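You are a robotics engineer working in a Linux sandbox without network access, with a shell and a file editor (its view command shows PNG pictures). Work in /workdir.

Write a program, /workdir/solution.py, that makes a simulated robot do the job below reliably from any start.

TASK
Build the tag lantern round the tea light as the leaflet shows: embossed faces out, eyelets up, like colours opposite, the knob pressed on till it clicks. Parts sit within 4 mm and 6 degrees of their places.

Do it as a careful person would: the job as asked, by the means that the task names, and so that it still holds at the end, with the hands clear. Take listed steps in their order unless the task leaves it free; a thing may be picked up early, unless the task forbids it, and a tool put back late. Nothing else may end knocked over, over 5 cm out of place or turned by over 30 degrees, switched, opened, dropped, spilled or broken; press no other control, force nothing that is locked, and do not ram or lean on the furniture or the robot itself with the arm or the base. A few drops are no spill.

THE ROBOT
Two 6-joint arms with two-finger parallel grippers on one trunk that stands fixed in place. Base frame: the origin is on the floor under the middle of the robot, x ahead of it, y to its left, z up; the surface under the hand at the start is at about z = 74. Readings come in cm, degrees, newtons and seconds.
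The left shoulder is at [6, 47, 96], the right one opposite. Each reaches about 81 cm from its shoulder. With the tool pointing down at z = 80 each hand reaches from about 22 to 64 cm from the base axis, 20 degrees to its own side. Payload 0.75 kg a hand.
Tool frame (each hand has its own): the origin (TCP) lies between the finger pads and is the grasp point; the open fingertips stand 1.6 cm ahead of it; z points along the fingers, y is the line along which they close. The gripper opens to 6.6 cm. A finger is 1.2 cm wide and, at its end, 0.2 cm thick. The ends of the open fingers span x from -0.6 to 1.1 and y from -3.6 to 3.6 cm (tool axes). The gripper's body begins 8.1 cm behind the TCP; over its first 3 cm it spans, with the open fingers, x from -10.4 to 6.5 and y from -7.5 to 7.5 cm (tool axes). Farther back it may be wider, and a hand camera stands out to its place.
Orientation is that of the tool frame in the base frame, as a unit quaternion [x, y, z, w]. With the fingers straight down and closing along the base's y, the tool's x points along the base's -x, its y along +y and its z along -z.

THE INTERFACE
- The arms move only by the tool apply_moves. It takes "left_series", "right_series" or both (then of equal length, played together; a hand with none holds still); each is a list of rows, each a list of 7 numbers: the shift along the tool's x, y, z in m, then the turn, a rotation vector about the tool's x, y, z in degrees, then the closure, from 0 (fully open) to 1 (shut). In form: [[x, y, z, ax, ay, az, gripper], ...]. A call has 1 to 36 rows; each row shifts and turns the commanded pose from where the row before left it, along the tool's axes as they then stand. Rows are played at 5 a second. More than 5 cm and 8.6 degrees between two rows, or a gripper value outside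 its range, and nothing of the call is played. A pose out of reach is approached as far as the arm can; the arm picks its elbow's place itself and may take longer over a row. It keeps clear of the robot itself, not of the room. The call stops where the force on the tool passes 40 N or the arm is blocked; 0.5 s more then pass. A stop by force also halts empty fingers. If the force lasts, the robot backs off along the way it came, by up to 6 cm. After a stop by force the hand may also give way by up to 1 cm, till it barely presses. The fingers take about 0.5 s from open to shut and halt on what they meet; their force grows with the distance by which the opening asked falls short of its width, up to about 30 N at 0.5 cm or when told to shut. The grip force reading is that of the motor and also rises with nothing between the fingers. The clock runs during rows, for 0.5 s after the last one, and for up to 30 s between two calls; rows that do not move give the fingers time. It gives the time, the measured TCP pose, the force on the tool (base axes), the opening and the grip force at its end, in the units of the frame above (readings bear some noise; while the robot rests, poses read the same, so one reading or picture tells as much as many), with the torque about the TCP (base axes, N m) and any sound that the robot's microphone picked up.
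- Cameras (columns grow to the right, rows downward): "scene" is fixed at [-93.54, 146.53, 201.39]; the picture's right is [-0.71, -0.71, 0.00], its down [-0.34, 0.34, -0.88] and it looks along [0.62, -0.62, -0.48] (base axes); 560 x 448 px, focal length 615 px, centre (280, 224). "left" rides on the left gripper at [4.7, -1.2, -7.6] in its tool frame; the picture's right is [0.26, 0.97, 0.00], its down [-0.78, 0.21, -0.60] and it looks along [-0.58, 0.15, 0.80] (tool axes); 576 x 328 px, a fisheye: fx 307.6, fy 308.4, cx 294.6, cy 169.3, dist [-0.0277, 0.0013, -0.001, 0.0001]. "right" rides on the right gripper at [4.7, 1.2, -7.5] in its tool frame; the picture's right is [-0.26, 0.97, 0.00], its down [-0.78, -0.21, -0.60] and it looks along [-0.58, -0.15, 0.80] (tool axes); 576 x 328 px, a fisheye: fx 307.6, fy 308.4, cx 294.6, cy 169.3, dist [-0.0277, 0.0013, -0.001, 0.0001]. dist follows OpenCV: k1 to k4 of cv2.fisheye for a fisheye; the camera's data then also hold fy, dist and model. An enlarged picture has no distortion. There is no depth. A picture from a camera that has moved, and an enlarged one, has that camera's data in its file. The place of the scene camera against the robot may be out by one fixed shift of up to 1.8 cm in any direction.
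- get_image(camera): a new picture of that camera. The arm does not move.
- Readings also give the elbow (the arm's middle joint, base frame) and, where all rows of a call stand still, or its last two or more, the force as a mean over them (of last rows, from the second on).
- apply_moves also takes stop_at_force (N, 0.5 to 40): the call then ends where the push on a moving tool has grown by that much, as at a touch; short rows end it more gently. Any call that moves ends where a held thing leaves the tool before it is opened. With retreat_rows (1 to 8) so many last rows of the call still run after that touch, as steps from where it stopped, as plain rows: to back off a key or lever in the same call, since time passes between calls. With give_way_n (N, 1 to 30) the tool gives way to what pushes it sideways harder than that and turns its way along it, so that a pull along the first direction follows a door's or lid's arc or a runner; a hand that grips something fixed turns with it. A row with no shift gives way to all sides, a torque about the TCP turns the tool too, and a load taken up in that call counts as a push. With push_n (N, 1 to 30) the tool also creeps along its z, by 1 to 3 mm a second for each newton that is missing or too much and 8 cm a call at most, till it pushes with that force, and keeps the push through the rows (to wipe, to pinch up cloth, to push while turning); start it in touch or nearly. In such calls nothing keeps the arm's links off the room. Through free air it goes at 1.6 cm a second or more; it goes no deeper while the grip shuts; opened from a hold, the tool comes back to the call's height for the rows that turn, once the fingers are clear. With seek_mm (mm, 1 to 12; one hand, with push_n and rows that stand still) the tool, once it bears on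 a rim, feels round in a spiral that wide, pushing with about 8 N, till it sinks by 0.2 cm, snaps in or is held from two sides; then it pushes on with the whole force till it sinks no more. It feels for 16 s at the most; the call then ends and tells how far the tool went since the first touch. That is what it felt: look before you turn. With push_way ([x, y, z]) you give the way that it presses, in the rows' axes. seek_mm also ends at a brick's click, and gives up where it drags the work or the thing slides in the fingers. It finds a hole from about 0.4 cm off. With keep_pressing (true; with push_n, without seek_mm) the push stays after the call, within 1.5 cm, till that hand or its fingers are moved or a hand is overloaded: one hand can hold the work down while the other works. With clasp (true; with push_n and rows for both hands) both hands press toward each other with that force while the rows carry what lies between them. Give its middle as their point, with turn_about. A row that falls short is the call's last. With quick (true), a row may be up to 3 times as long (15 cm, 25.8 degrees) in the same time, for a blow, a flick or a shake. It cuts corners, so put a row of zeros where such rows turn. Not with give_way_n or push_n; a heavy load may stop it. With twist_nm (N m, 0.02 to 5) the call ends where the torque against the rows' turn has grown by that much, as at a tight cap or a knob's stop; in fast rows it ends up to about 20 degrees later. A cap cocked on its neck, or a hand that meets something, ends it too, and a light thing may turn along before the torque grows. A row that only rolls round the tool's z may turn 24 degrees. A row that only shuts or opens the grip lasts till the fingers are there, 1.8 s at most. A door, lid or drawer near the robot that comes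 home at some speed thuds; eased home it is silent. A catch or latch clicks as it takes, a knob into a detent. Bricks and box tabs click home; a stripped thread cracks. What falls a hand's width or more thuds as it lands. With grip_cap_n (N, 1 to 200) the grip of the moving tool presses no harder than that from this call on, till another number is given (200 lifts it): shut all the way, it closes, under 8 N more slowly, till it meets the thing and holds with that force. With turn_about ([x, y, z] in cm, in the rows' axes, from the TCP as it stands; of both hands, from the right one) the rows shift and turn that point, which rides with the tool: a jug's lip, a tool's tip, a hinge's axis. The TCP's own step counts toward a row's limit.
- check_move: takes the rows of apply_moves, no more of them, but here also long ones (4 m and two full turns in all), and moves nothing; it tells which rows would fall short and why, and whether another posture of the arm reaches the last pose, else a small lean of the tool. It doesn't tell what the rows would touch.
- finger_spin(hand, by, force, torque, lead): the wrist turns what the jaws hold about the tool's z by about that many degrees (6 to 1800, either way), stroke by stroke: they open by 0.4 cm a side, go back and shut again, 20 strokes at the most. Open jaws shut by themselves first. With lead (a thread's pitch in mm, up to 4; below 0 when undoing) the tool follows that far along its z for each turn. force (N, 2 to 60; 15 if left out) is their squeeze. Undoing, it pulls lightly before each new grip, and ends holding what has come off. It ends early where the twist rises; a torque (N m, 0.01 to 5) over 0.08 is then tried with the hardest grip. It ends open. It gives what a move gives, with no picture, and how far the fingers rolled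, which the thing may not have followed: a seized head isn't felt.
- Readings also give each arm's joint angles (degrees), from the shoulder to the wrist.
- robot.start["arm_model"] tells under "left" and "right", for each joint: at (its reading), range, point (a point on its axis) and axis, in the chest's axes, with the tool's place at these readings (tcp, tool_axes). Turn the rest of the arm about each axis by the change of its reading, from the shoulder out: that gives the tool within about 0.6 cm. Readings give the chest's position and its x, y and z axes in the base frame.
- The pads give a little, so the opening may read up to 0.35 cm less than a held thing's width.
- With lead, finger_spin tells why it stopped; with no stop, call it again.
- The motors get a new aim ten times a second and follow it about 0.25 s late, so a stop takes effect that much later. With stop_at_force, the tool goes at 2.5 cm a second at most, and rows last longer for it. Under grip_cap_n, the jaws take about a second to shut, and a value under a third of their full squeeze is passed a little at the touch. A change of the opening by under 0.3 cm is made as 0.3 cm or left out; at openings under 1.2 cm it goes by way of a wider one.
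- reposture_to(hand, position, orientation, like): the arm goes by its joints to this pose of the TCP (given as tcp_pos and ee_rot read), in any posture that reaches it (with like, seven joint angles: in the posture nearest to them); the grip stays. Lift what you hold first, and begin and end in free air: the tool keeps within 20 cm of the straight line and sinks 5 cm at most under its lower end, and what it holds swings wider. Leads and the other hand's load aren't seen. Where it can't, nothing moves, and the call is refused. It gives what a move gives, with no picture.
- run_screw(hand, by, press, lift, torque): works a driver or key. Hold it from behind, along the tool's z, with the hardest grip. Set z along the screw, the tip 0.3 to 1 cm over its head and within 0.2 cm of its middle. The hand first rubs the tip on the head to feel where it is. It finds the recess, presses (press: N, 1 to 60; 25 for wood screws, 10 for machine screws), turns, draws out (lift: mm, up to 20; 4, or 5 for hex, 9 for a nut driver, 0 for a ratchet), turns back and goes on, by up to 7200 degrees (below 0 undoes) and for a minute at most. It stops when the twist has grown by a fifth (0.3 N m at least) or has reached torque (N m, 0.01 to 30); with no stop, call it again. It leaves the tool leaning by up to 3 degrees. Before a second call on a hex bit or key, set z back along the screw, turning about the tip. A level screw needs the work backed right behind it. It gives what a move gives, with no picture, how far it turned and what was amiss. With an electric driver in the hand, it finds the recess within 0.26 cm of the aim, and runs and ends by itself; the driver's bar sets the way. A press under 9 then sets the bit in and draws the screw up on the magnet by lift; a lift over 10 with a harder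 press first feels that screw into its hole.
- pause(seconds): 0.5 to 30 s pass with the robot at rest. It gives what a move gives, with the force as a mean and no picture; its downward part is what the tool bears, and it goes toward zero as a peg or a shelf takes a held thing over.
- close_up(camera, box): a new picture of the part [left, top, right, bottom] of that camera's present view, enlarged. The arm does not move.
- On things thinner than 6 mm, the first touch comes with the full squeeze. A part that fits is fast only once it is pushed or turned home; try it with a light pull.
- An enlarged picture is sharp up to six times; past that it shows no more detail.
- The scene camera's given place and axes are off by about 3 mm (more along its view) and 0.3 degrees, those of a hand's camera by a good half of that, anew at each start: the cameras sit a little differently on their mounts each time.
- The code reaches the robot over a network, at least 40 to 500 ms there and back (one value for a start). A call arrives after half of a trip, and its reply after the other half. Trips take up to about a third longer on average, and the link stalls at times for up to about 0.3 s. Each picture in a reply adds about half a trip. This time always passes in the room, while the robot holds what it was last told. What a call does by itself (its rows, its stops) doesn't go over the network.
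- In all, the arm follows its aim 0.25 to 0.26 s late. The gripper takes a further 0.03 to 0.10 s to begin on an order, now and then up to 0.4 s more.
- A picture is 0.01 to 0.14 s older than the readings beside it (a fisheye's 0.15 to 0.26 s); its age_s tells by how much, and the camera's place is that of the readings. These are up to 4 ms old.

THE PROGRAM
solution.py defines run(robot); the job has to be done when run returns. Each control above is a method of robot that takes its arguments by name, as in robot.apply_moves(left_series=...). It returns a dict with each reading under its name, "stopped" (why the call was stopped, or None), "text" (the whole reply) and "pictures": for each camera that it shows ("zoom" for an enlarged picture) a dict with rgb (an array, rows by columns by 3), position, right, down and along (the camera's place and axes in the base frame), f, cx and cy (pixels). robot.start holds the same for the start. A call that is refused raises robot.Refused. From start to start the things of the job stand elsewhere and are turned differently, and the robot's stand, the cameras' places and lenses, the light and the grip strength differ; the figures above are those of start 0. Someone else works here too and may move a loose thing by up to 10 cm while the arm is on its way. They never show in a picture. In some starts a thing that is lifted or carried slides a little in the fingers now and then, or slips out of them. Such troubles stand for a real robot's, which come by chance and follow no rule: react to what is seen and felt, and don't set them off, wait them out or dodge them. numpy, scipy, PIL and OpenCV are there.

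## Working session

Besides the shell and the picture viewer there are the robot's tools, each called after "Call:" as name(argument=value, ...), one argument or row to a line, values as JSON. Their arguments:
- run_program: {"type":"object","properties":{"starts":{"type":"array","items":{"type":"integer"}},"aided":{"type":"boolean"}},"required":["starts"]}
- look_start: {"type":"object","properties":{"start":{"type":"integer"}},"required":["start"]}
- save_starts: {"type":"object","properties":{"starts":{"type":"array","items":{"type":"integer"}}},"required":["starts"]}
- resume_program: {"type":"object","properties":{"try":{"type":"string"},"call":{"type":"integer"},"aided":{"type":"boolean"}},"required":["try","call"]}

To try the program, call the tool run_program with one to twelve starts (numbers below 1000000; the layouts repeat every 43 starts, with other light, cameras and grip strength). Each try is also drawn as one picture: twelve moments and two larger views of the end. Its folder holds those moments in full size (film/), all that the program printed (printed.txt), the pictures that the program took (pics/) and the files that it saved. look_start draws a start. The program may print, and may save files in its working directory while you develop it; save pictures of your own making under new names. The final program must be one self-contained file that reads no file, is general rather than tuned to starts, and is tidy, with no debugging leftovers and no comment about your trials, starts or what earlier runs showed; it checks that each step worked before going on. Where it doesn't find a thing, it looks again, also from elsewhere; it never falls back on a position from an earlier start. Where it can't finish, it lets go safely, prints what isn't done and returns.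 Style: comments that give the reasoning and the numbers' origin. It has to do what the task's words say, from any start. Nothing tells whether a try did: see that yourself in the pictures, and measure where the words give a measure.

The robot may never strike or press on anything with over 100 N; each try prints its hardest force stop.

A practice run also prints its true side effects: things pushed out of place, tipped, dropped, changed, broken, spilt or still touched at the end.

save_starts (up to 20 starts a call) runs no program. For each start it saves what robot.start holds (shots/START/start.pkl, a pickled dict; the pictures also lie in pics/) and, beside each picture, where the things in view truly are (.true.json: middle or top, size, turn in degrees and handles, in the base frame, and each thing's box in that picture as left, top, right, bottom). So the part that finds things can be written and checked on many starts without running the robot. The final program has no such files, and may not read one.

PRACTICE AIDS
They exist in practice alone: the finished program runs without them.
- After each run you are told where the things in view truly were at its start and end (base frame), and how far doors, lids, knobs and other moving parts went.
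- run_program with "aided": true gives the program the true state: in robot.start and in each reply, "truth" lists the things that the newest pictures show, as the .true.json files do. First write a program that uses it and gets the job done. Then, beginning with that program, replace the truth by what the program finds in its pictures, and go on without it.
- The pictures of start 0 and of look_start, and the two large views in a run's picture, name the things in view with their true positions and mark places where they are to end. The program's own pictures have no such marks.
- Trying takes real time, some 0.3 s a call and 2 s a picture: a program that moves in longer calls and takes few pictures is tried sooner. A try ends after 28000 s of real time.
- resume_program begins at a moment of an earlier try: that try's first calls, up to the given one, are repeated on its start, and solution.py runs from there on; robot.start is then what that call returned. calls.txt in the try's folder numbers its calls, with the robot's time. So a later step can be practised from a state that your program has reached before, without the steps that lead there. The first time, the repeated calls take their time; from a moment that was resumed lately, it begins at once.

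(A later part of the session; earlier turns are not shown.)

```bash
cd /workdir && wc -l src/*.py dev/*.py && cat src/p10_geometry.py src/p15_colours.py src/p20_shapes.py
```

```text
   116 src/p10_geometry.py
    63 src/p15_colours.py
   231 src/p20_shapes.py
   254 src/p30_vision.py
   276 src/p40_arm.py
   173 src/p50_cell.py
   238 src/p55_survey.py
   230 src/p60_job.py
   251 src/p70_build.py
    25 dev/a1.py
    16 dev/a2.py
    12 dev/a3.py
    15 dev/a4.py
     8 dev/a5.py
    15 dev/a6.py
     5 dev/a7.py
     6 dev/b1.py
    16 dev/b2.py
    28 dev/b3.py
    23 dev/b4.py
    19 dev/b5.py
    15 dev/b6.py
   139 dev/dev.py
    78 dev/dims.py
    15 dev/e1.py
    16 dev/e2.py
     3 dev/ed.py
   110 dev/exp.py
    45 dev/fit0.py
    70 dev/lib0.py
    52 dev/lib1.py
    30 dev/load.py
     7 dev/meas.py
    13 dev/t1.py
    14 dev/t2.py
    14 dev/t3.py
    14 dev/t4.py
    12 dev/truths.py
  2667 total
import collections
import functools
import itertools

import cv2
import numpy as np
from scipy.optimize import least_squares
from scipy.spatial import ConvexHull
from scipy.spatial.transform import Rotation

# ======================================================================================
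# Geometry. Lengths are in cm and angles in degrees; a pose is a 4 x 4 matrix.
# ======================================================================================

UP = np.array([0.0, 0.0, 1.0])
DOWN = np.diag([-1.0, 1.0, -1.0])  # the tool's axes with the fingers straight down
RAD = np.pi / 180


def turn(vector):
    """The rotation matrix of a rotation vector."""
    return cv2.Rodrigues(np.asarray(vector, float) * RAD)[0]


def turn_of(R):
    return Rotation.from_matrix(R[:3, :3]).as_rotvec() / RAD


def pose(at=(0, 0, 0), R=None):
    T = np.eye(4)
    T[:3, 3] = at
    if R is not None:
        T[:3, :3] = R
    return T


def upright(at, yaw=0.0):
    return pose(at, turn([0, 0, yaw]))


def inverse(T):
    return pose(-T[:3, :3].T @ T[:3, 3], T[:3, :3].T)


def apply(T, points):
    return np.asarray(points, float) @ T[:3, :3].T + T[:3, 3]


def shifted(T, by):
    """T moved along the base's axes."""
    return pose(T[:3, 3] + by, T[:3, :3])


def twist(six):
    return pose(six[:3], turn(six[3:]))


def difference(A, B):
    """Shift and turn that lead from pose B to pose A, in the base's axes."""
    return np.r_[A[:3, 3] - B[:3, 3], turn_of(A[:3, :3] @ B[:3, :3].T)]


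def between(A, B, part):
    """The pose that lies that part of the way from A to B."""
    way = part * difference(B, A)
    return pose(A[:3, 3] + way[:3], turn(way[3:]) @ A[:3, :3])


def unit(v):
    return v / np.maximum(np.linalg.norm(v, axis=-1, keepdims=True), 1e-12)


def yaw_of(T):
    return np.arctan2(T[1, 0], T[0, 0]) / RAD


def tilt_of(T):
    return np.arccos(np.clip(T[2, 2], -1, 1)) / RAD


def bearing(v):
    return np.arctan2(v[1], v[0]) / RAD


def heading(angle):
    return np.array([np.cos(angle * RAD), np.sin(angle * RAD), 0.0])


def wrap(angle, period=360.0):
    return (angle + period / 2) % period - period / 2


def tool(at, toward=0.0, lean=0.0, roll=0.0):
    """A tool pose: the fingers point down, leaning `toward` a compass direction."""
    return pose(at, turn([0, 0, toward]) @ turn([0, -lean, 0]) @ DOWN @ turn([0, 0, roll]))


def box_corners(x, y, z):
    return np.array(list(itertools.product(x, y, z)), float)


def square_stack(*levels):
    """Corners of squares about the z axis, given as (half width, z)."""
    return np.vstack([box_corners((-h, h), (-h, h), (z,)) for h, z in levels])


def round_stack(*levels, sides=32):
    """Points on circles about the z axis, given as (radius, z)."""
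    a = np.arange(sides) * 2 * np.pi / sides
    return np.vstack([np.c_[r * np.cos(a), r * np.sin(a), np.full(sides, z)] for r, z in levels])


def hull_planes(points):
    """The planes (normal, offset) of a convex hull; inside is where all are negative."""
    planes = ConvexHull(points).equations
    return planes[np.unique(np.round(planes, 4) + 0.0, axis=0, return_index=True)[1]]


# ======================================================================================
# Colours. Each test takes pixels (R, G, B) and tells from 0 to 1 how well they fit.
# ======================================================================================

def ramp(value, none, full):
    return np.clip((value - none) / (full - none), 0, 1)


def is_black(rgb):
    return ramp(rgb.max(-1), 95, 60)


def is_walnut(rgb):
    return ramp(rgb[..., 0], 170, 140) * ramp(rgb[..., 0] - rgb[..., 2], -4, 4)


def is_pink(rgb):
    red = rgb[..., 0] + 8
    return ramp(rgb[..., 1] / red, 0.66, 0.54) * ramp((rgb[..., 2] - rgb[..., 1]) / red, -0.10, -0.02)


def is_teal(rgb):
    return ramp((rgb[..., 1] - rgb[..., 0]) / (rgb[..., 1] + 12), 0.04, 0.2)


def is_copper(rgb):
    red = rgb[..., 0] + 4
    return np.maximum(ramp(rgb[..., 1] / red, 0.64, 0.54) * ramp((rgb[..., 1] - rgb[..., 2]) / red, 0.02, 0.08),
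                      0.7 * ramp(red, 215, 245))


def is_white(rgb):
    return ramp(rgb[..., 2] / (rgb[..., 0] + 4), 0.55, 0.68) * ramp(rgb[..., 1], 50, 80)


def is_card(rgb):
    red = rgb[..., 0] + 4
    return (ramp(rgb[..., 1] / red, 0.55, 0.65) * ramp(rgb[..., 1] / red, 0.98, 0.9)
            * ramp(rgb[..., 2] / red, 0.82, 0.72) * ramp(red, 45, 75))


# The tests above only tell an edge's inside from its outside. These must pick a part out of the whole table.

def is_dark_wood(rgb):
    red = rgb[..., 0] + 2
    return ramp(red, 160, 135) * ramp(red, 30, 45) * ramp(np.abs(rgb[..., 1] / red - 0.77), 0.19, 0.12)


def is_red_copper(rgb):
    red = rgb[..., 0] + 2
    return ramp(rgb[..., 1] / red, 0.64, 0.56) * ramp((rgb[..., 1] - rgb[..., 2]) / red, 0.06, 0.12)


def is_cream(rgb):
    red = rgb[..., 0] + 2
    blue = rgb[..., 2] / red
    return np.maximum(ramp(blue, 0.68, 0.76) * ramp(blue, 0.96, 0.9) * ramp(red, 120, 160), ramp(rgb[..., 2], 210, 235))


def is_jet(rgb):
    return ramp(rgb.max(-1), 80, 52)


# ======================================================================================
# Shapes: what the parts and the hand look like, as edges to be found in pictures and
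# convex solids that hide what lies behind them.
# ======================================================================================

class Shape:
    """Edge samples (point, direction, the normals of both faces) and convex solids."""

    def __init__(self, *colours):
        self.colours = colours  # tests for what lies inside an edge; most parts have just one
        self.samples = np.zeros((0, 16))
        self.solids = []
        self.corners = np.zeros((0, 3))
        self.dots = np.zeros((0, 3))  # along the solids' edges, for measuring gaps

    def edge(self, a, b, n1, n2, smooth=False, inner=False, colour=0, sided=False, step=0.2, margin=0.08):
        """A smooth edge shows only as an outline; behind an inner one lies the part itself;
        a sided one is the rim of its first face, and shows only with that."""
        a, b = np.array(a, float), np.array(b, float)
        length = np.linalg.norm(b - a)
        margin = min(margin, length / 3)
        count = max(1, int(round((length - 2 * margin) / step)))
        at = margin + (np.arange(count) + 0.5) * (length - 2 * margin) / count
        rest = np.r_[(b - a) / length, unit(np.array(n1, float)), unit(np.array(n2, float)), smooth, inner, colour, sided]
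        rows = np.c_[a + at[:, None] * rest[:3], np.tile(rest, (count, 1))]
        self.samples = np.vstack([self.samples, rows])

    def loop(self, corners, face, hole=False, **options):
        """The rim of a flat face, or of a hole in it; corners run anticlockwise about `face`."""
        for a, b in zip(corners, np.roll(corners, -1, axis=0)):
            self.edge(a, b, face, np.cross(b - a, face) * (-1 if hole else 1), **options)

    def solid(self, points, edges=True, **options):
        hull, dots = ConvexHull(points), [self.dots]
        for i, neighbours in enumerate(hull.neighbors):
            for j in neighbours[neighbours > i]:
                n1, n2 = hull.equations[i, :3], hull.equations[j, :3]
                if n1 @ n2 < 0.9999:
                    a, b = points[np.intersect1d(hull.simplices[i], hull.simplices[j])]
                    dots.append(np.linspace(a, b, min(int(np.linalg.norm(b - a) / 0.7), 24) + 2))
                    if edges:
                        self.edge(a, b, n1, n2, **{"smooth": n1 @ n2 > 0.75, **options})
        dots = np.vstack(dots)
        self.dots = dots[np.unique(np.round(dots / 0.25), axis=0, return_index=True)[1]]
        self.solids.append(hull_planes(points))
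        self.corners = np.vstack([self.corners, points])
        self.low, self.high = self.corners.min(0), self.corners.max(0)
        return self

    def distance(self, points, far=6.0):
        """How near the nearest of the points comes (never overstated; below 0 inside)."""
        points = points[((points > self.low - far) & (points < self.high + far)).all(1)]
        if not len(points):
            return far
        return min(far, *((points @ planes[:, :3].T + planes[:, 3]).max(1).min() for planes in self.solids))

    def hides(self, eye, points):
        """Which of the points the solids hide from the eye (both in the shape's frame)."""
        hidden = np.zeros(len(points), bool)
        if not len(points) or (np.maximum(eye, points.max(0)) < self.low).any() or (
                np.minimum(eye, points.min(0)) > self.high).any():
            return hidden
        way = eye - points
        far = np.linalg.norm(way, axis=1)
        way = way / far[:, None]
        for planes in self.solids:
            height = points @ planes[:, :3].T + planes[:, 3] + 0.015  # an edge must not hide itself
            rate = way @ planes[:, :3].T
            cross = -height / np.where(np.abs(rate) < 1e-9, 1e-9, rate)
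            enter = np.where(rate < 0, cross, 0).max(1).clip(0)
            leave = np.where(rate >= 0, cross, np.inf).min(1)
            hidden |= enter < np.minimum(leave, far)
        return hidden


def gap_between(shape, T, other, U):
    """The gap between two shapes: where convex solids meet, an edge of one enters the other."""
    across = inverse(U) @ T
    corners = apply(across, shape.corners)
    apart = np.maximum(corners.min(0) - other.high, other.low - corners.max(0)).max()
    if apart > 3:
        return apart
    near = other.distance(apply(across, shape.dots))
    return min(near, shape.distance(apply(inverse(across), other.dots)))


def square(half, z, centre=(0, 0)):
    return np.array([[centre[0] + half * x, centre[1] + half * y, z]
                     for x, y in ((1, -1), (1, 1), (-1, 1), (-1, -1))])


def circle(radius, z, centre=(0, 0), sides=24):
    return round_stack((radius, z), sides=sides) + [centre[0], centre[1], 0]


TABLE_Z = 74.0
BOARD_Z = TABLE_Z + 0.8
FOOT_HEIGHT = 2.2
PITCH = 3.15  # sockets, posts and the frame's holes lie this far from both centre lines
CORNERS = [np.array([x * PITCH, y * PITCH, 0.0]) for x, y in ((1, 1), (-1, 1), (-1, -1), (1, -1))]
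SOCKET_DEPTH = 1.6
RECESS_DEPTH = 0.5
POST_LENGTH = 12.6
PIN_LENGTH = 0.8
TAG_WIDTH, TAG_HEIGHT = 5.4, 10.8
FRAME_HEIGHT = 1.0
SPIGOT_DEPTH = 1.0
CUPOLA_TOP = 3.6


def make_foot():
    """Origin: the middle of the top face."""
    shape = Shape(is_walnut)
    shape.solid(square_stack((5, -FOOT_HEIGHT), (5, 0)), edges=False)
    shape.loop(square(5, 0), UP, margin=0.5, step=0.3)
    shape.loop(square(5, -FOOT_HEIGHT)[::-1], -UP, margin=0.5, step=0.6)
    for corner in CORNERS:
        shape.loop(square(0.825, 0, corner), UP, hole=True, inner=True, margin=0.12)
    shape.loop(circle(2.0, 0, sides=40), UP, hole=True, inner=True, step=0.4)
    return shape


def make_post():
    """Origin: the middle of the lower end. A groove 0.32 wide runs down each face."""
    shape = Shape(is_black)
    top = POST_LENGTH
    shape.solid(square_stack((0.8, 0), (0.8, top)), edges=False)
    shape.solid(round_stack((0.35, top), (0.35, top + 0.5), (0.15, top + PIN_LENGTH), sides=8), edges=False)
    for k in range(4):
        x, y, _ = turn([0, 0, 90 * k]).T
        shape.edge(0.8 * (x + y), 0.8 * (x + y) + (top - 0.15) * UP, x, y, step=0.3)
        for side in (y, -y):
            lip, mouth = 0.8 * x + 0.16 * side, 0.8 * x + 0.24 * side + top * UP
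            shape.edge(lip, lip + (top - 0.3) * UP, x, -side, inner=True, step=0.7)
            shape.edge(lip, 0.8 * (x + side), x, -UP, step=0.08, margin=0.05)
            shape.edge(mouth, 0.8 * (x + side) + top * UP, x, UP, step=0.1, margin=0.04)
            shape.edge(mouth, mouth - 0.35 * x, -side, UP, inner=True, step=0.1, margin=0.04)
    return shape


def make_tag(colour):
    """Origin: the middle of the lower edge; the embossed, coloured face looks along +x."""
    shape = Shape(colour, is_card)
    y, z = TAG_WIDTH / 2, TAG_HEIGHT
    face = np.array([[0.1, y, 0], [0.1, y, z - 0.73], [0.1, y - 0.73, z],
                     [0.1, 0.73 - y, z], [0.1, -y, z - 0.73], [0.1, -y, 0]])
    shape.solid(np.vstack([face, face * [-1, 1, 1]]), edges=False)
    x = np.array([1.0, 0, 0])
    for a, b in zip(face, np.roll(face, -1, axis=0)):
        # The coloured face counts wherever it shows; the bare back and rim only where they make the outline.
        rim = unit(np.cross(b - a, x))
        shape.edge(a, b, x, rim, sided=True, step=0.25)
        shape.edge(a, b, rim, x, smooth=True, colour=1, sided=True, step=0.25)
        shape.edge(a - 0.2 * x, b - 0.2 * x, rim, -x, smooth=True, colour=1, step=0.25)
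    return shape


def make_tea_light():
    """Origin: the middle of the underside."""
    shape = Shape(is_white).solid(round_stack((1.9, 0), (1.9, 1.65), sides=40))
    return shape.solid(round_stack((0.3, 1.65), (0.42, 2.3), (0.05, 3.6), sides=8), edges=False)


def make_frame():
    """Origin: the middle of the underside."""
    shape = Shape(is_walnut)
    for k in range(4):
        shape.solid(box_corners((2.2, 4.5), (-4.5, 4.5), (0, FRAME_HEIGHT)) @ turn([0, 0, 90 * k]), edges=False)
    for z, way in ((FRAME_HEIGHT, 1), (0, -1)):
        shape.loop(square(4.5, z)[::way], way * UP, step=0.3)
        shape.loop(square(2.2, z)[::way], way * UP, hole=True, inner=True, step=0.3)
    for corner in CORNERS:
        shape.loop(circle(0.4, FRAME_HEIGHT, corner, sides=12), UP, hole=True, inner=True)
    return shape


def make_roof():
    """Origin: the middle of the eaves' underside; below it the spigot, above the cupola and its pin."""
    shape = Shape(is_copper)
    shape.solid(square_stack((4.3, 0), (4.3, 0.2), (1.47, 1.97)), step=0.3)
    shape.solid(square_stack((1.47, 1.96), (1.3, CUPOLA_TOP)), inner=True, step=0.15)
    shape.solid(round_stack((0.3, CUPOLA_TOP), (0.3, CUPOLA_TOP + 0.55), sides=12), inner=True)
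    return shape.solid(square_stack((2.1, -SPIGOT_DEPTH), (2.1, 0)), edges=False)


def make_knob():
    """Origin: the middle; the hole is in the flange, at the lower end."""
    shape = Shape(is_black).solid(round_stack((0.8, -1.1), (0.8, -0.9), (0.66, -0.7), sides=20), step=0.15)
    shape.loop(circle(0.3, -1.1, sides=12)[::-1], -UP, hole=True, inner=True)
    ball = (0.66, -0.7), (1.0, -0.2), (1.0, 0.6), (0.65, 1.0), (0.02, 1.1)
    return shape.solid(round_stack(*ball, sides=20), smooth=True, step=0.15)


@functools.lru_cache(None)
def make_hand(opening, margin=0.0):
    """The hand in its tool frame: two wedge fingers, the rail, the motor and two cameras."""
    shape = Shape()
    m = margin
    for side in (1, -1):
        finger = np.vstack([box_corners((-wide - m, wide + m), (inner - m, outer + m), (z,))
                            for wide, inner, outer, z in ((0.6, 0, 0.2, 1.6 + m), (2.8, 0.35, 2.2, -4.0),
                                                          (2.8, 0.45, 2.7, -5.5), (2.1, 0.45, 2.7, -8.1))])
        shape.solid((finger + [0, opening / 2, 0]) * [1, side, 1], edges=False)
    for x, y, z in (((-2.2, 2.2), (-7.5, 7.5), (-10.8, -8.1)), ((-3.6, 3.6), (-4.5, 4.5), (-11.0, -10.2)),
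                    ((-4.2, 2.2), (-3.0, 3.0), (-20.0, -10.2)), ((-13.5, -4.0), (-2.4, 2.4), (-15.0, -9.4)),
                    ((2.2, 6.5), (-2.4, 2.4), (-10.6, -8.1))):
        shape.solid(box_corners(*[(low - m, high + m) for low, high in (x, y, z)]), edges=False)
    return shape


def make_blocks(*boxes):
    """An obstacle made of boxes, each given by its ranges in x, y and z."""
    shape = Shape()
    for box in boxes:
        shape.solid(box_corners(*box), edges=False)
    return shape


# The boards' origins are the middles of their top faces, x pointing away from the robot.
SLAB = (-13, 13), (-13, 13), (TABLE_Z - BOARD_Z, 0)
POST_PLACES = [(8.5, y) for y in (-9, -3, 3, 9)]
TAG_PLACES = [(x, y) for x in (4, 10) for y in (-5.5, 5.5)]
POST_BOARD = make_blocks(SLAB, ((6.7, 10.3), (-10.9, 10.9), (0, 1.4)),
                         *[((-8.5, -0.5), (y - 0.5, y + 0.5), (0, 0.8)) for y in (2.3, 9.9)])
TAG_BOARD = make_blocks(SLAB, ((-9.5, -3.4), (1.4, 7.5), (0, 1.0)),
                        *[((x - 1, x + 1), (y - 3.2, y + 3.2), (0, 2.2)) for x, y in TAG_PLACES])
FOREARM = make_blocks(((-3.2, 3.2), (-3.2, 3.2), (-3, 33)))
FOOT, POST, TEA_LIGHT, FRAME, ROOF = make_foot(), make_post(), make_tea_light(), make_frame(), make_roof()
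PINK_TAG, TEAL_TAG, KNOB = make_tag(is_pink), make_tag(is_teal), make_knob()
```

```bash
cd /workdir && cat src/p30_vision.py
```

```text
# ======================================================================================
# Vision: poses are found by laying the shapes' edges on the edges in the pictures.
# ======================================================================================

class Body:
    """A frame with an uncertain pose against its parent (the base if there is none).

    `doubt` is the spread of that pose along and about its own axes."""

    def __init__(self, T, shape=None, parent=None, doubt=(0,) * 6, name=""):
        self.T, self.shape, self.parent, self.name = T, shape, parent, name
        self.doubt = np.array(doubt, float)

    @property
    def world(self):
        return self.T if self.parent is None else self.parent.world @ self.T

    @property
    def at(self):
        return self.world[:3, 3]

    def attach(self, parent):
        """Changes the parent and leaves the body where it is."""
        self.T, self.parent = self.world if parent is None else inverse(parent.world) @ self.world, parent

    def rides_on(self, other):
        return self is other or (self.parent is not None and self.parent.rides_on(other))


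class View:
    """A picture, the camera that took it, and the bodies that may stand in its way."""

    def __init__(self, picture, camera, blockers=(), gain=1.0):
        self.lens = {key: value for key, value in picture.items() if key != "rgb"}
        self.rgb = picture["rgb"].astype(np.float32) * np.float32(gain)
        self.soft = cv2.GaussianBlur(self.rgb, (0, 0), 0.9)
        self.camera, self.blockers = camera, list(blockers)
        self.size = np.array(self.rgb.shape[1::-1])

    def project(self, points):
        return project(self.lens, apply(inverse(self.camera.world), points))

    def rays(self, pixels):
        """Unit directions, in the base's axes, of what shows at these pixels."""
        lens = self.lens
        flat = (np.asarray(pixels, float) - [lens["cx"], lens["cy"]]) / [lens["f"], lens.get("fy", lens["f"])]
        depth = np.ones(flat.shape[:-1])
        if "dist" in lens:
            bent = np.maximum(np.linalg.norm(flat, axis=-1), 1e-9)
            angle = bent
            for _ in range(4):
                angle = bent / fisheye_factor(lens, angle)
            depth = bent / np.tan(angle)
        return unit(np.concatenate([flat, depth[..., None]], -1)) @ self.camera.world[:3, :3].T

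    def on_plane(self, pixels, z):
        rays, eye = self.rays(pixels), self.camera.at
        return eye + rays * ((z - eye[2]) / np.minimum(rays[..., 2:], -1e-6))

    def sees(self, points, bodies=(), border=3):
        eye = self.camera.world
        pixels = self.project(points)
        seen = ((pixels > border) & (pixels < self.size - border)).all(1) & ((points - eye[:3, 3]) @ eye[:3, 2] > 1)
        blockers = [(body.shape, body.world) for body in dict.fromkeys([*bodies, *self.blockers])]
        seen[seen] = in_sight(eye[:3, 3], points[seen], blockers)
        return seen

    def colours(self, pixels):
        grid = (np.asarray(pixels) - 0.5).astype(np.float32)
        flat = grid.reshape(len(grid), -1, 2)
        taken = cv2.remap(self.soft, flat[..., 0], flat[..., 1], cv2.INTER_LINEAR, borderMode=cv2.BORDER_REPLICATE)
        return taken.reshape(grid.shape[:-1] + (3,))


def in_sight(eye, points, blockers):
    """Which of the points the eye sees past the blockers, given as (shape, pose)."""
    seen = np.ones(len(points), bool)
    for shape, T in blockers:
        back = inverse(T)
        seen[seen] = ~shape.hides(apply(back, eye), apply(back, points[seen]))
    return seen


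def fisheye_factor(lens, angle):
    return 1 + sum(k * angle ** (2 * i + 2) for i, k in enumerate(lens["dist"]))


def project(lens, points):
    """Pixels of points that are given in the camera's axes."""
    if "dist" in lens:
        radius = np.maximum(np.linalg.norm(points[..., :2], axis=-1), 1e-9)
        angle = np.arctan2(radius, points[..., 2])
        scale = angle * fisheye_factor(lens, np.minimum(angle, 1.6)) / radius
    else:
        scale = 1 / np.maximum(points[..., 2], 1e-3)
    return points[..., :2] * scale[..., None] * [lens["f"], lens.get("fy", lens["f"])] + [lens["cx"], lens["cy"]]


class Edges:
    """The edge samples of one body that one view shows, and how they move with the free poses."""

    def __init__(self, view, body, others, free, most=260):
        T, eye = body.world, view.camera.at
        rows = body.shape.samples
        sight = unit(apply(inverse(T), eye) - rows[:, :3])
        facing = np.c_[(sight * rows[:, 6:9]).sum(1), (sight * rows[:, 9:12]).sum(1)]
        smooth, inner, _, sided = rows[:, 12:].T > 0
        outline = facing.min(1) < 0
        keep = np.where(sided, facing[:, 0], facing.max(1)) > 0
        keep &= (outline | ~smooth) & (np.abs((sight * rows[:, 3:6]).sum(1)) < 0.995)
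        keep[keep] = view.sees(apply(T, rows[keep, :3]), others)
        index = np.flatnonzero(keep)
        if len(index) > most:
            index = index[np.linspace(0, len(index) - 1, most).astype(int)]
        rows = rows[index]
        self.view, self.body, self.count = view, body, len(index)
        self.outer = ((outline | sided) & ~inner)[index]
        self.colour = rows[:, 14].astype(int)
        self.mirrors = (sided & (facing[:, 0] < 0.35))[index]  # a glossy face, seen at a grazing angle
        self.points = points = apply(T, rows[:, :3])
        self.pixels = view.project(points)
        slope = np.stack([view.project(points + 0.01 * axis) - self.pixels for axis in np.eye(3)], -1) / 0.01
        self.tangent = unit(np.einsum("nij,nj->ni", slope, rows[:, 3:6] @ T[:3, :3].T))
        normal = self.tangent[:, ::-1] * [1, -1]
        pull = np.einsum("ni,nij->nj", normal, slope)
        away = (rows[:, 6:9] * ~sided[index, None] + rows[:, 9:12]) @ T[:3, :3].T
        outward = np.where((pull * away).sum(1) < 0, -1, 1)[:, None]
        self.normal, pull = normal * outward, pull * outward
        self.swell = np.linalg.norm(pull, axis=1) * self.outer  # pixels for each cm that the outline grows
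        columns = []
        for node in free:
            W = node.world
            sign = int(body.rides_on(node)) - int(view.camera.rides_on(node))
            columns += [sign * pull @ W[:3, :3], sign * RAD * np.cross(points - W[:3, 3], pull) @ W[:3, :3]]
        self.jacobian = np.hstack(columns) if columns else np.zeros((self.count, 0))

    def scan(self, reach):
        """Edge strength (0 to 1) and colour gradient at each pixel step across the samples."""
        steps = np.arange(-reach - 3, reach + 4)
        across = self.pixels[:, None] + steps[None, :, None] * self.normal[:, None]
        # Averaging along the edge calms the camera's grain and the parts' textures.
        rgb = sum(self.view.colours(across + k * self.tangent[:, None]) for k in (-4, -2, 0, 2, 4)) / 5
        gradient = np.linalg.norm(rgb[:, 4:-2] - rgb[:, 2:-4], axis=-1)
        # A step counts in proportion to the brightness there, so dark parts get their due.
        contrast = gradient / (rgb[:, 3:-3].mean(-1) + 25)
        strength = contrast ** 2 / (contrast ** 2 + 0.11 ** 2)
        own = np.choose(self.colour[:, None], [test(rgb) for test in self.body.shape.colours])
        own = np.maximum(own, 0.8 * self.mirrors[:, None])
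        inside, outside = own[:, :-6], own[:, 6:]
        fits = np.where(self.outer[:, None], inside * (1 - 0.35 * outside), 0.3 + 0.7 * np.maximum(inside, outside))
        return strength * fits, gradient


class Fit:
    """Moves the free bodies, within their doubt, until the targets' edges lie on the pictures'."""

    def __init__(self, views, targets, free):
        self.views, self.targets, self.free = views, targets, free
        self.start = [node.T for node in free]
        self.spread = np.maximum(np.concatenate([node.doubt for node in free]), 1e-4)
        self.random = np.random.default_rng(0)

    def edges(self):
        found = [Edges(view, body, self.targets, self.free) for view in self.views for body in self.targets]
        return [edges for edges in found if edges.count]

    def offset(self):
        """How far the free bodies have gone from their starts, in units of their doubt."""
        gone = [inverse(start) @ node.T for start, node in zip(self.start, self.free)]
        return np.concatenate([np.r_[T[:3, 3], turn_of(T)] for T in gone]) / self.spread

    def move(self, step):
        for node, six in zip(self.free, (step * self.spread).reshape(-1, 6)):
            node.T = node.T @ twist(six)

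    def search(self, scale=1.0):
        """A random search that narrows round by round; edges are blurred to match its width."""
        groups = self.edges()
        if not groups:
            return self
        J = np.vstack([edges.jacobian for edges in groups]) * self.spread
        reach = int(np.clip(2.8 * scale * np.percentile(np.linalg.norm(J, axis=1), 85), 6, 110))
        strength = np.vstack([edges.scan(reach)[0] for edges in groups]).astype(np.float32)
        rows, gone = np.arange(len(J))[None] * strength.shape[1], self.offset()
        # The few samples that alone tell of some direction count more than the many that say the same.
        weight = np.sqrt((J @ np.linalg.inv(J.T @ J + 4 * np.eye(len(gone))) * J).sum(1) + 1e-9)
        weight = (weight / weight.sum()).astype(np.float32)
        tries = self.random.normal(size=(1500, len(gone))) * scale * 1.2
        tries[0] = 0
        blur = reach / 9
        while True:
            table = cv2.dilate(strength, np.ones((1, 2 * int(blur / 2) + 1), np.uint8))
            table = cv2.GaussianBlur(table, (2 * int(2 * blur) + 1, 1), blur * 0.7)
            table -= 0.6 * cv2.blur(table, (2 * int(4 * blur) + 1, 1))  # busy texture is no edge
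            table[:, [0, -1]] = 0
            moved = tries.astype(np.float32) @ J.T.astype(np.float32)
            taken = table.ravel()[rows + np.clip(moved + (reach + 0.5), 0, 2 * reach).astype(np.int32)]
            worth = taken @ weight - 0.0015 * ((tries + gone) ** 2).sum(1)
            best = tries[np.argsort(-worth)[:40]]
            if blur < 1.3:
                break
            # New tries scatter round the best ones by about the blur, in every direction that shows.
            scatter = np.linalg.inv(J.T @ J / len(J) / (0.6 * blur) ** 2 + np.eye(len(gone)) / (0.5 * scale) ** 2)
            noise = self.random.normal(size=(760, len(gone))) @ np.linalg.cholesky(scatter).T
            tries = np.vstack([best, best[(self.random.random(760) ** 2 * 40).astype(int)] + noise])
            blur *= 0.68
        self.move(best[0])
        return self

    def polish(self, reaches=(6, 4, 3)):
        """Robust least squares on the nearest strong edge of each sample."""
        self.sigma = self.spread.copy()
        for reach in reaches:
            groups = self.edges()
            if not groups:
                break
            J = np.vstack([edges.jacobian for edges in groups]) * self.spread
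            # Blur makes a part look some 0.2 mm larger or smaller; on a small one that would pass for distance.
            J = np.c_[J, np.vstack([0.02 * np.outer(edges.swell, [edges.body is body for body in self.targets])
                                    for edges in groups])]
            miss, weight = (np.concatenate(part) for part in zip(*(nearest_edge(edges, reach) for edges in groups)))
            step, gone = np.zeros(J.shape[1]), np.r_[self.offset(), np.zeros(len(self.targets))]
            for _ in range(5):
                # Neighbouring samples err alike, so each counts as if it were good to 2 pixels only.
                w = weight / (1 + ((miss - J @ step) / (0.25 * reach)) ** 2) / 2.0 ** 2
                information = J.T @ (J * w[:, None]) + np.eye(len(step))
                step = np.linalg.solve(information, J.T @ (w * miss) - gone)
            self.move(step[:len(self.spread)])
            self.sigma = np.sqrt(np.diag(np.linalg.inv(information)))[:len(self.spread)] * self.spread
        return self

    def run(self):
        return self.search(1.0).search(0.3).polish()

    def support(self, body=None):
        """The share of the samples in sight that lie on an edge, and how many are in sight."""
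        groups = [edges for edges in self.edges() if body in (None, edges.body)]
        if not groups:
            return 0.0, 0
        miss, weight = (np.concatenate(part) for part in zip(*(nearest_edge(edges, 3) for edges in groups)))
        return float(np.mean(ramp(weight, 0.1, 0.4) * (np.abs(miss) < 1.6))), len(miss)


def nearest_edge(edges, reach):
    """For each sample: how many pixels outward the best edge lies, and how strong it is."""
    strength, gradient = edges.scan(reach + 1)
    before, here, after = gradient[:, :-2], gradient[:, 1:-1], gradient[:, 2:]
    steps = np.arange(-reach, reach + 1)
    worth = strength[:, 1:-1] * ((here >= before) & (here > after)) * np.exp(-0.5 * (steps / reach) ** 2)
    row, best = np.arange(len(worth)), worth.argmax(1)
    a, b, c = before[row, best], here[row, best], after[row, best]
    return steps[best] + np.clip(0.5 * (a - c) / np.minimum(a - 2 * b + c, -1e-6), -0.5, 0.5), worth[row, best]
```

```bash
cd /workdir && cat src/p40_arm.py
```

```text
# ======================================================================================
# The arms.
# ======================================================================================

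class Kinematics:
    """The six real joints of robot.start["arm_model"] (its third one is a dummy)."""

    JOINTS = [0, 1, 3, 4, 5, 6]

    def __init__(self, model, chest):
        self.home = np.array(model["at"])[self.JOINTS]
        self.limits = np.array(model["range"])[self.JOINTS]
        self.points = apply(chest, np.array(model["point"])[self.JOINTS])
        self.axes = unit(np.array(model["axis"])[self.JOINTS]) @ chest[:3, :3].T
        self.tool = chest @ pose(model["tcp"], Rotation.from_matrix(np.array(model["tool_axes"]).T).as_matrix())

    def chain(self, joints):
        """The tool's pose, and a point on each joint's axis with that axis."""
        R, shift = np.eye(3), np.zeros(3)
        points, axes = np.empty((6, 3)), np.empty((6, 3))
        for i, angle in enumerate(joints - self.home):
            points[i], axes[i] = R @ self.points[i] + shift, R @ self.axes[i]
            R = R @ turn(self.axes[i] * angle)
            shift = points[i] - R @ self.points[i]
        return pose(shift, R) @ self.tool, points, axes

    def forward(self, joints):
        return self.chain(joints)[0]

    def posture(self, T):
        """Rough joint angles for a pose, elbow up and wrist bent down; None if out of reach.

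        By the arm model both links are 30.3 cm long, the upper one is set off by 11.3
        degrees, and the TCP lies 20 cm beyond the wrist."""
        wrist = T[:3, 3] - 20 * T[:3, 2] - self.points[1]
        far = np.linalg.norm(wrist)
        if far > 60.5:
            return None
        bend, slope = np.arccos(far / 60.6) / RAD, np.arccos(wrist[2] / far) / RAD
        R = turn([0, -slope - bend, 0]) @ turn([0, 0, -bearing(wrist)]) @ T[:3, :3]
        mirror = np.sign(self.axes[0, 2])  # the left arm counts its rolling joints the other way
        return np.array([mirror * bearing(wrist), slope - bend - 11.3, 2 * bend + 11.3,
                         mirror * bearing(R[:, 2]), tilt_of(R), mirror * bearing([-R[2, 0], R[2, 1]])])

    def solve(self, T, joints):
        """Joint angles for a pose, by damped Newton steps from `joints`; None if out of reach."""
        for _ in range(30):
            now, points, axes = self.chain(joints)
            miss = np.r_[T[:3, 3] - now[:3, 3], cv2.Rodrigues(T[:3, :3] @ now[:3, :3].T)[0].ravel() / RAD]
            if np.abs(miss).max() < 2e-3:
                return joints
            J = np.vstack([RAD * np.cross(axes, now[:3, 3] - points).T, axes.T])
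            step = J.T @ np.linalg.solve(J @ J.T + 1e-5 * np.eye(6), miss)
            joints = joints + step * min(1.0, 25 / np.abs(step).max())
        return None


def is_easy(joints):
    """Inside the joints' ranges, clear of a straight elbow or wrist, where the arm stalls or swings
    round, and with the elbow at most 8 cm farther out than the shoulder: a wall stands beside the table."""
    outward = -30 * np.sin(joints[0] * RAD) * np.sin(joints[1] * RAD)
    return outward < 8 and ((joints > [-170, -100, 24, -125, 14, -168]) & (joints < [170, 67, 165, 125, 122, 168])).all()


# How far a hand may truly be from its readings: at first, and once the offsets are known.
RAW_DOUBT = (1.2, 1.2, 0.8, 3.5, 3.5, 3.0)
HAND_DOUBT = (0.25, 0.25, 0.25, 0.5, 0.5, 0.7)


class Link:
    """The robot and its latest readings."""

    def __init__(self, robot):
        self.robot, self.readings = robot, robot.start

    def call(self, control, **arguments):
        reply = getattr(self.robot, control)(**arguments)
        if "time_s" in reply:
            self.readings = reply
        return reply


class Arm:
    """One arm, with what has been learnt about its errors.

    Three poses are kept apart: the commanded one, the one that the motors read (which
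    trails the command by the joints' friction) and the true one (the readings plus fixed
    joint offsets, plus what the latest picture showed beyond them)."""

    def __init__(self, link, side):
        start = link.robot.start
        self.link, self.side = link, side
        chest = pose(start["chest position"], np.array(start["chest axes"]).T)
        self.kinematics = Kinematics(start["arm_model"][side], chest)
        self.shoulder = self.kinematics.points[1]
        self.command = self.read_pose()
        self.closure = 0.0
        self.offsets = np.zeros(6)
        self.seen_error = np.eye(4)
        self.doubt = RAW_DOUBT
        # Per joint, command minus reading = sag + direction * friction; both are learnt.
        self.lag = np.c_[np.zeros(6), [0.35, 0.65, 0.2, 0.2, 0.1, 0.2]]
        self.lag_doubt = np.array([np.diag([0.2, 0.12]) ** 2] * 6)
        picture = start["pictures"][side]
        self.lens = {key: value for key, value in picture.items() if key != "rgb"}
        self.mount = inverse(self.command) @ camera_pose(picture)
        # What is held rides on the pads; it can slide on them and pivot about the closing line.
        self.pads = Body(np.eye(4), doubt=(0.2, 0.12, 0.2, 0.8, 2.0, 1.0))
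        self.held = None
        self.refresh()

    def refresh(self):
        """New bodies for the hand and its camera; earlier pictures keep theirs."""
        self.hand = Body(self.pose(), make_hand(round(self.reading("opening"), 1)), doubt=self.doubt, name=self.side)
        self.camera = Body(self.mount, parent=self.hand)
        self.pads.parent = self.hand

    def hold(self, part, grip):
        """The fingers have shut on a part; `grip` is the tool's pose in the part's frame."""
        self.pads.T = np.eye(4)
        part.T, part.parent, self.held = inverse(grip), self.pads, part

    def carrying(self, T):
        """The tool's pose that brings the held part to pose T."""
        return T @ inverse(self.pads.T @ self.held.T)

    def reading(self, name):
        return self.link.readings[f"{self.side}_{name}"]

    def read_pose(self):
        return pose(self.reading("tcp_pos"), Rotation.from_quat(self.reading("ee_rot")).as_matrix())

    def joints(self):
        """The motors' angles; the pose reading gives them more finely than their own readings."""
        rough = np.array(self.reading("joint angles"))[Kinematics.JOINTS]
        fine = self.kinematics.solve(self.read_pose(), rough)
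        return rough if fine is None or np.abs(fine - rough).max() > 3 else fine

    def pose(self, joints=None):
        return self.seen_error @ self.kinematics.forward((self.joints() if joints is None else joints) + self.offsets)

    def posture(self, T):
        """Rough motor angles for a true pose, or None where the arm would move badly."""
        joints = self.kinematics.posture(T)
        return joints - self.offsets if joints is not None and is_easy(joints - self.offsets) else None

    def bodies(self, joints=None, opening=None):
        """The hand, the forearm and what is held, as (shape, pose), here or at other joint angles."""
        T, points, axes = self.kinematics.chain((self.joints() if joints is None else joints) + self.offsets)
        T = self.seen_error @ T
        forearm = pose(points[2], np.c_[np.cross(axes[2], axes[3]), axes[2], axes[3]])
        hand = self.hand.shape if opening is None else make_hand(opening)
        return [(hand, T), (FOREARM, forearm)] + ([(self.held.shape, T @ self.pads.T @ self.held.T)] if self.held else [])

    def correct(self, T):
        """A picture has shown that the tool is truly at T."""
        self.seen_error = T @ inverse(self.pose()) @ self.seen_error

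    def solve(self, T, near=None):
        near = self.joints() if near is None else near
        joints = self.kinematics.solve(inverse(self.seen_error) @ T, near + self.offsets)
        return None if joints is None else joints - self.offsets

    def reach(self, T, near=None):
        joints = self.solve(T, near)
        if joints is None:
            raise Trouble(f"the {self.side} arm can't reach {np.round(T[:3, 3])}")
        return joints

    def rows_through(self, path):
        """Rows that lead the command through these joint angles, one row for each."""
        rows = []
        for joints in path:
            T = self.kinematics.forward(joints)
            step = inverse(self.command) @ T
            parts = int(max(np.linalg.norm(step[:3, 3]) / 4.9, np.linalg.norm(turn_of(step)) / 8.5)) + 1
            spin = turn_of(step) / parts
            for k in range(parts):
                rows.append([*(turn(-k * spin) @ step[:3, 3] / parts / 100), *spin, self.closure])
            self.command = T
        return rows

    def play(self, rows, **options):
        for first in range(0, len(rows), 36):
            series = [[float(value) for value in row] for row in rows[first:first + 36]]
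            reply = self.link.call("apply_moves", **{f"{self.side}_series": series}, **options)
            if reply["stopped"]:
                self.lose_command()
                break
        self.refresh()
        return reply

    def lose_command(self):
        """After a stop or a felt move the command lies somewhere near the reading."""
        self.command = self.read_pose()
        self.lag[:, 0] = 0
        self.lag_doubt[:, 0, 0] += 0.5 ** 2

    def follow(self, path, free=True, **options):
        """Moves through joint angles, each joint's command leading by its friction.

        `free` says that nothing is touched, so the lag at the end tells of the joints alone."""
        first = self.joints()
        before, way, aims = first, np.zeros(6), []
        for joints in path:
            # Under 0.06 degrees (0.5 mm) a joint is better left resting in its dead band.
            step = joints - before
            way = np.where(np.abs(step) > 0.06, np.sign(step), way)
            before = np.where(np.abs(step) > 0.06, joints, before)
            aims.append(joints + self.lag[:, 0] + 0.9 * way * self.lag[:, 1])
        reply = self.play(self.rows_through(aims + aims[-1:]), **options)
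        if free:
            miss = difference(self.pose(), self.pose(path[-1]))
            if reply["stopped"] or np.linalg.norm(miss[:3]) > 2.5 or np.linalg.norm(miss[3:]) > 6:
                self.lose_command()
                raise Trouble(f"the {self.side} arm was held up on its way ({reply['stopped']})")
            self.learn_lag(aims[-1], way, first)
        return reply

    def learn_lag(self, aim, way, first):
        """One Kalman step for each joint that has moved the way it was led."""
        now = self.joints()
        travelled = np.abs(now - first).sum()
        for i, noise in enumerate((0.06, 0.08, 0.08, 0.4, 0.2, 0.4)):
            P = self.lag_doubt[i] + np.diag([1e-3, 1e-4]) * (0.2 + travelled / 5)
            if way[i]:
                h = np.array([1.0, way[i]])
                gain = P @ h / (h @ P @ h + noise ** 2)
                self.lag[i] += gain * (aim[i] - now[i] - h @ self.lag[i])
                self.lag[i, 1] = np.clip(self.lag[i, 1], 0, 1.2)
                P = P - np.outer(gain, h @ P)
            self.lag_doubt[i] = P

    def line(self, *poses, step=2.0, **options):
        """Moves the true tool along straight lines, `step` cm (or thrice as many degrees) a row."""
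        path, joints, here = [], self.joints(), self.pose()
        for T in poses:
            way = difference(T, here)
            count = int(max(np.linalg.norm(way[:3]) / step, np.linalg.norm(way[3:]) / (3 * step))) + 1
            for part in np.arange(1, count + 1) / count:
                joints = self.reach(between(here, T, part), joints)
                path.append(joints)
            here = T
        return self.follow(path, **options)

    def settle(self, T, within=0.04, tries=8, point=(0, 0, 0)):
        """Repeats a short move until that point of the tool is `within` so many cm of its aim."""
        for _ in range(tries):
            if np.abs(apply(self.pose(), point) - apply(T, point)).max() < within:
                break
            self.line(T)

    def dipped(self, joints, point, z):
        """These joint angles with the shoulder alone turned until a point of the tool is at height z."""
        for _ in range(3):
            T, points, axes = self.kinematics.chain(joints + self.offsets)
            at = apply(self.seen_error @ T, point)
            joints = joints + np.eye(6)[1] * (z - at[2]) / (RAD * np.cross(axes[1], at - points[1])[2])
        return joints

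    def grip(self, opening, **options):
        """Opens or shuts the fingers to that many cm, and tells what they then read."""
        self.closure = float(np.clip(1 - opening / 6.55, 0, 1))
        self.play([[0] * 6 + [self.closure]] * 2, **options)
        return self.reading("opening")


class Trouble(Exception):
    """A step can't be done."""


def camera_pose(picture):
    axes = np.array([picture["right"], picture["down"], picture["along"]]).T
    return pose(picture["position"], Rotation.from_matrix(axes).as_matrix())
```

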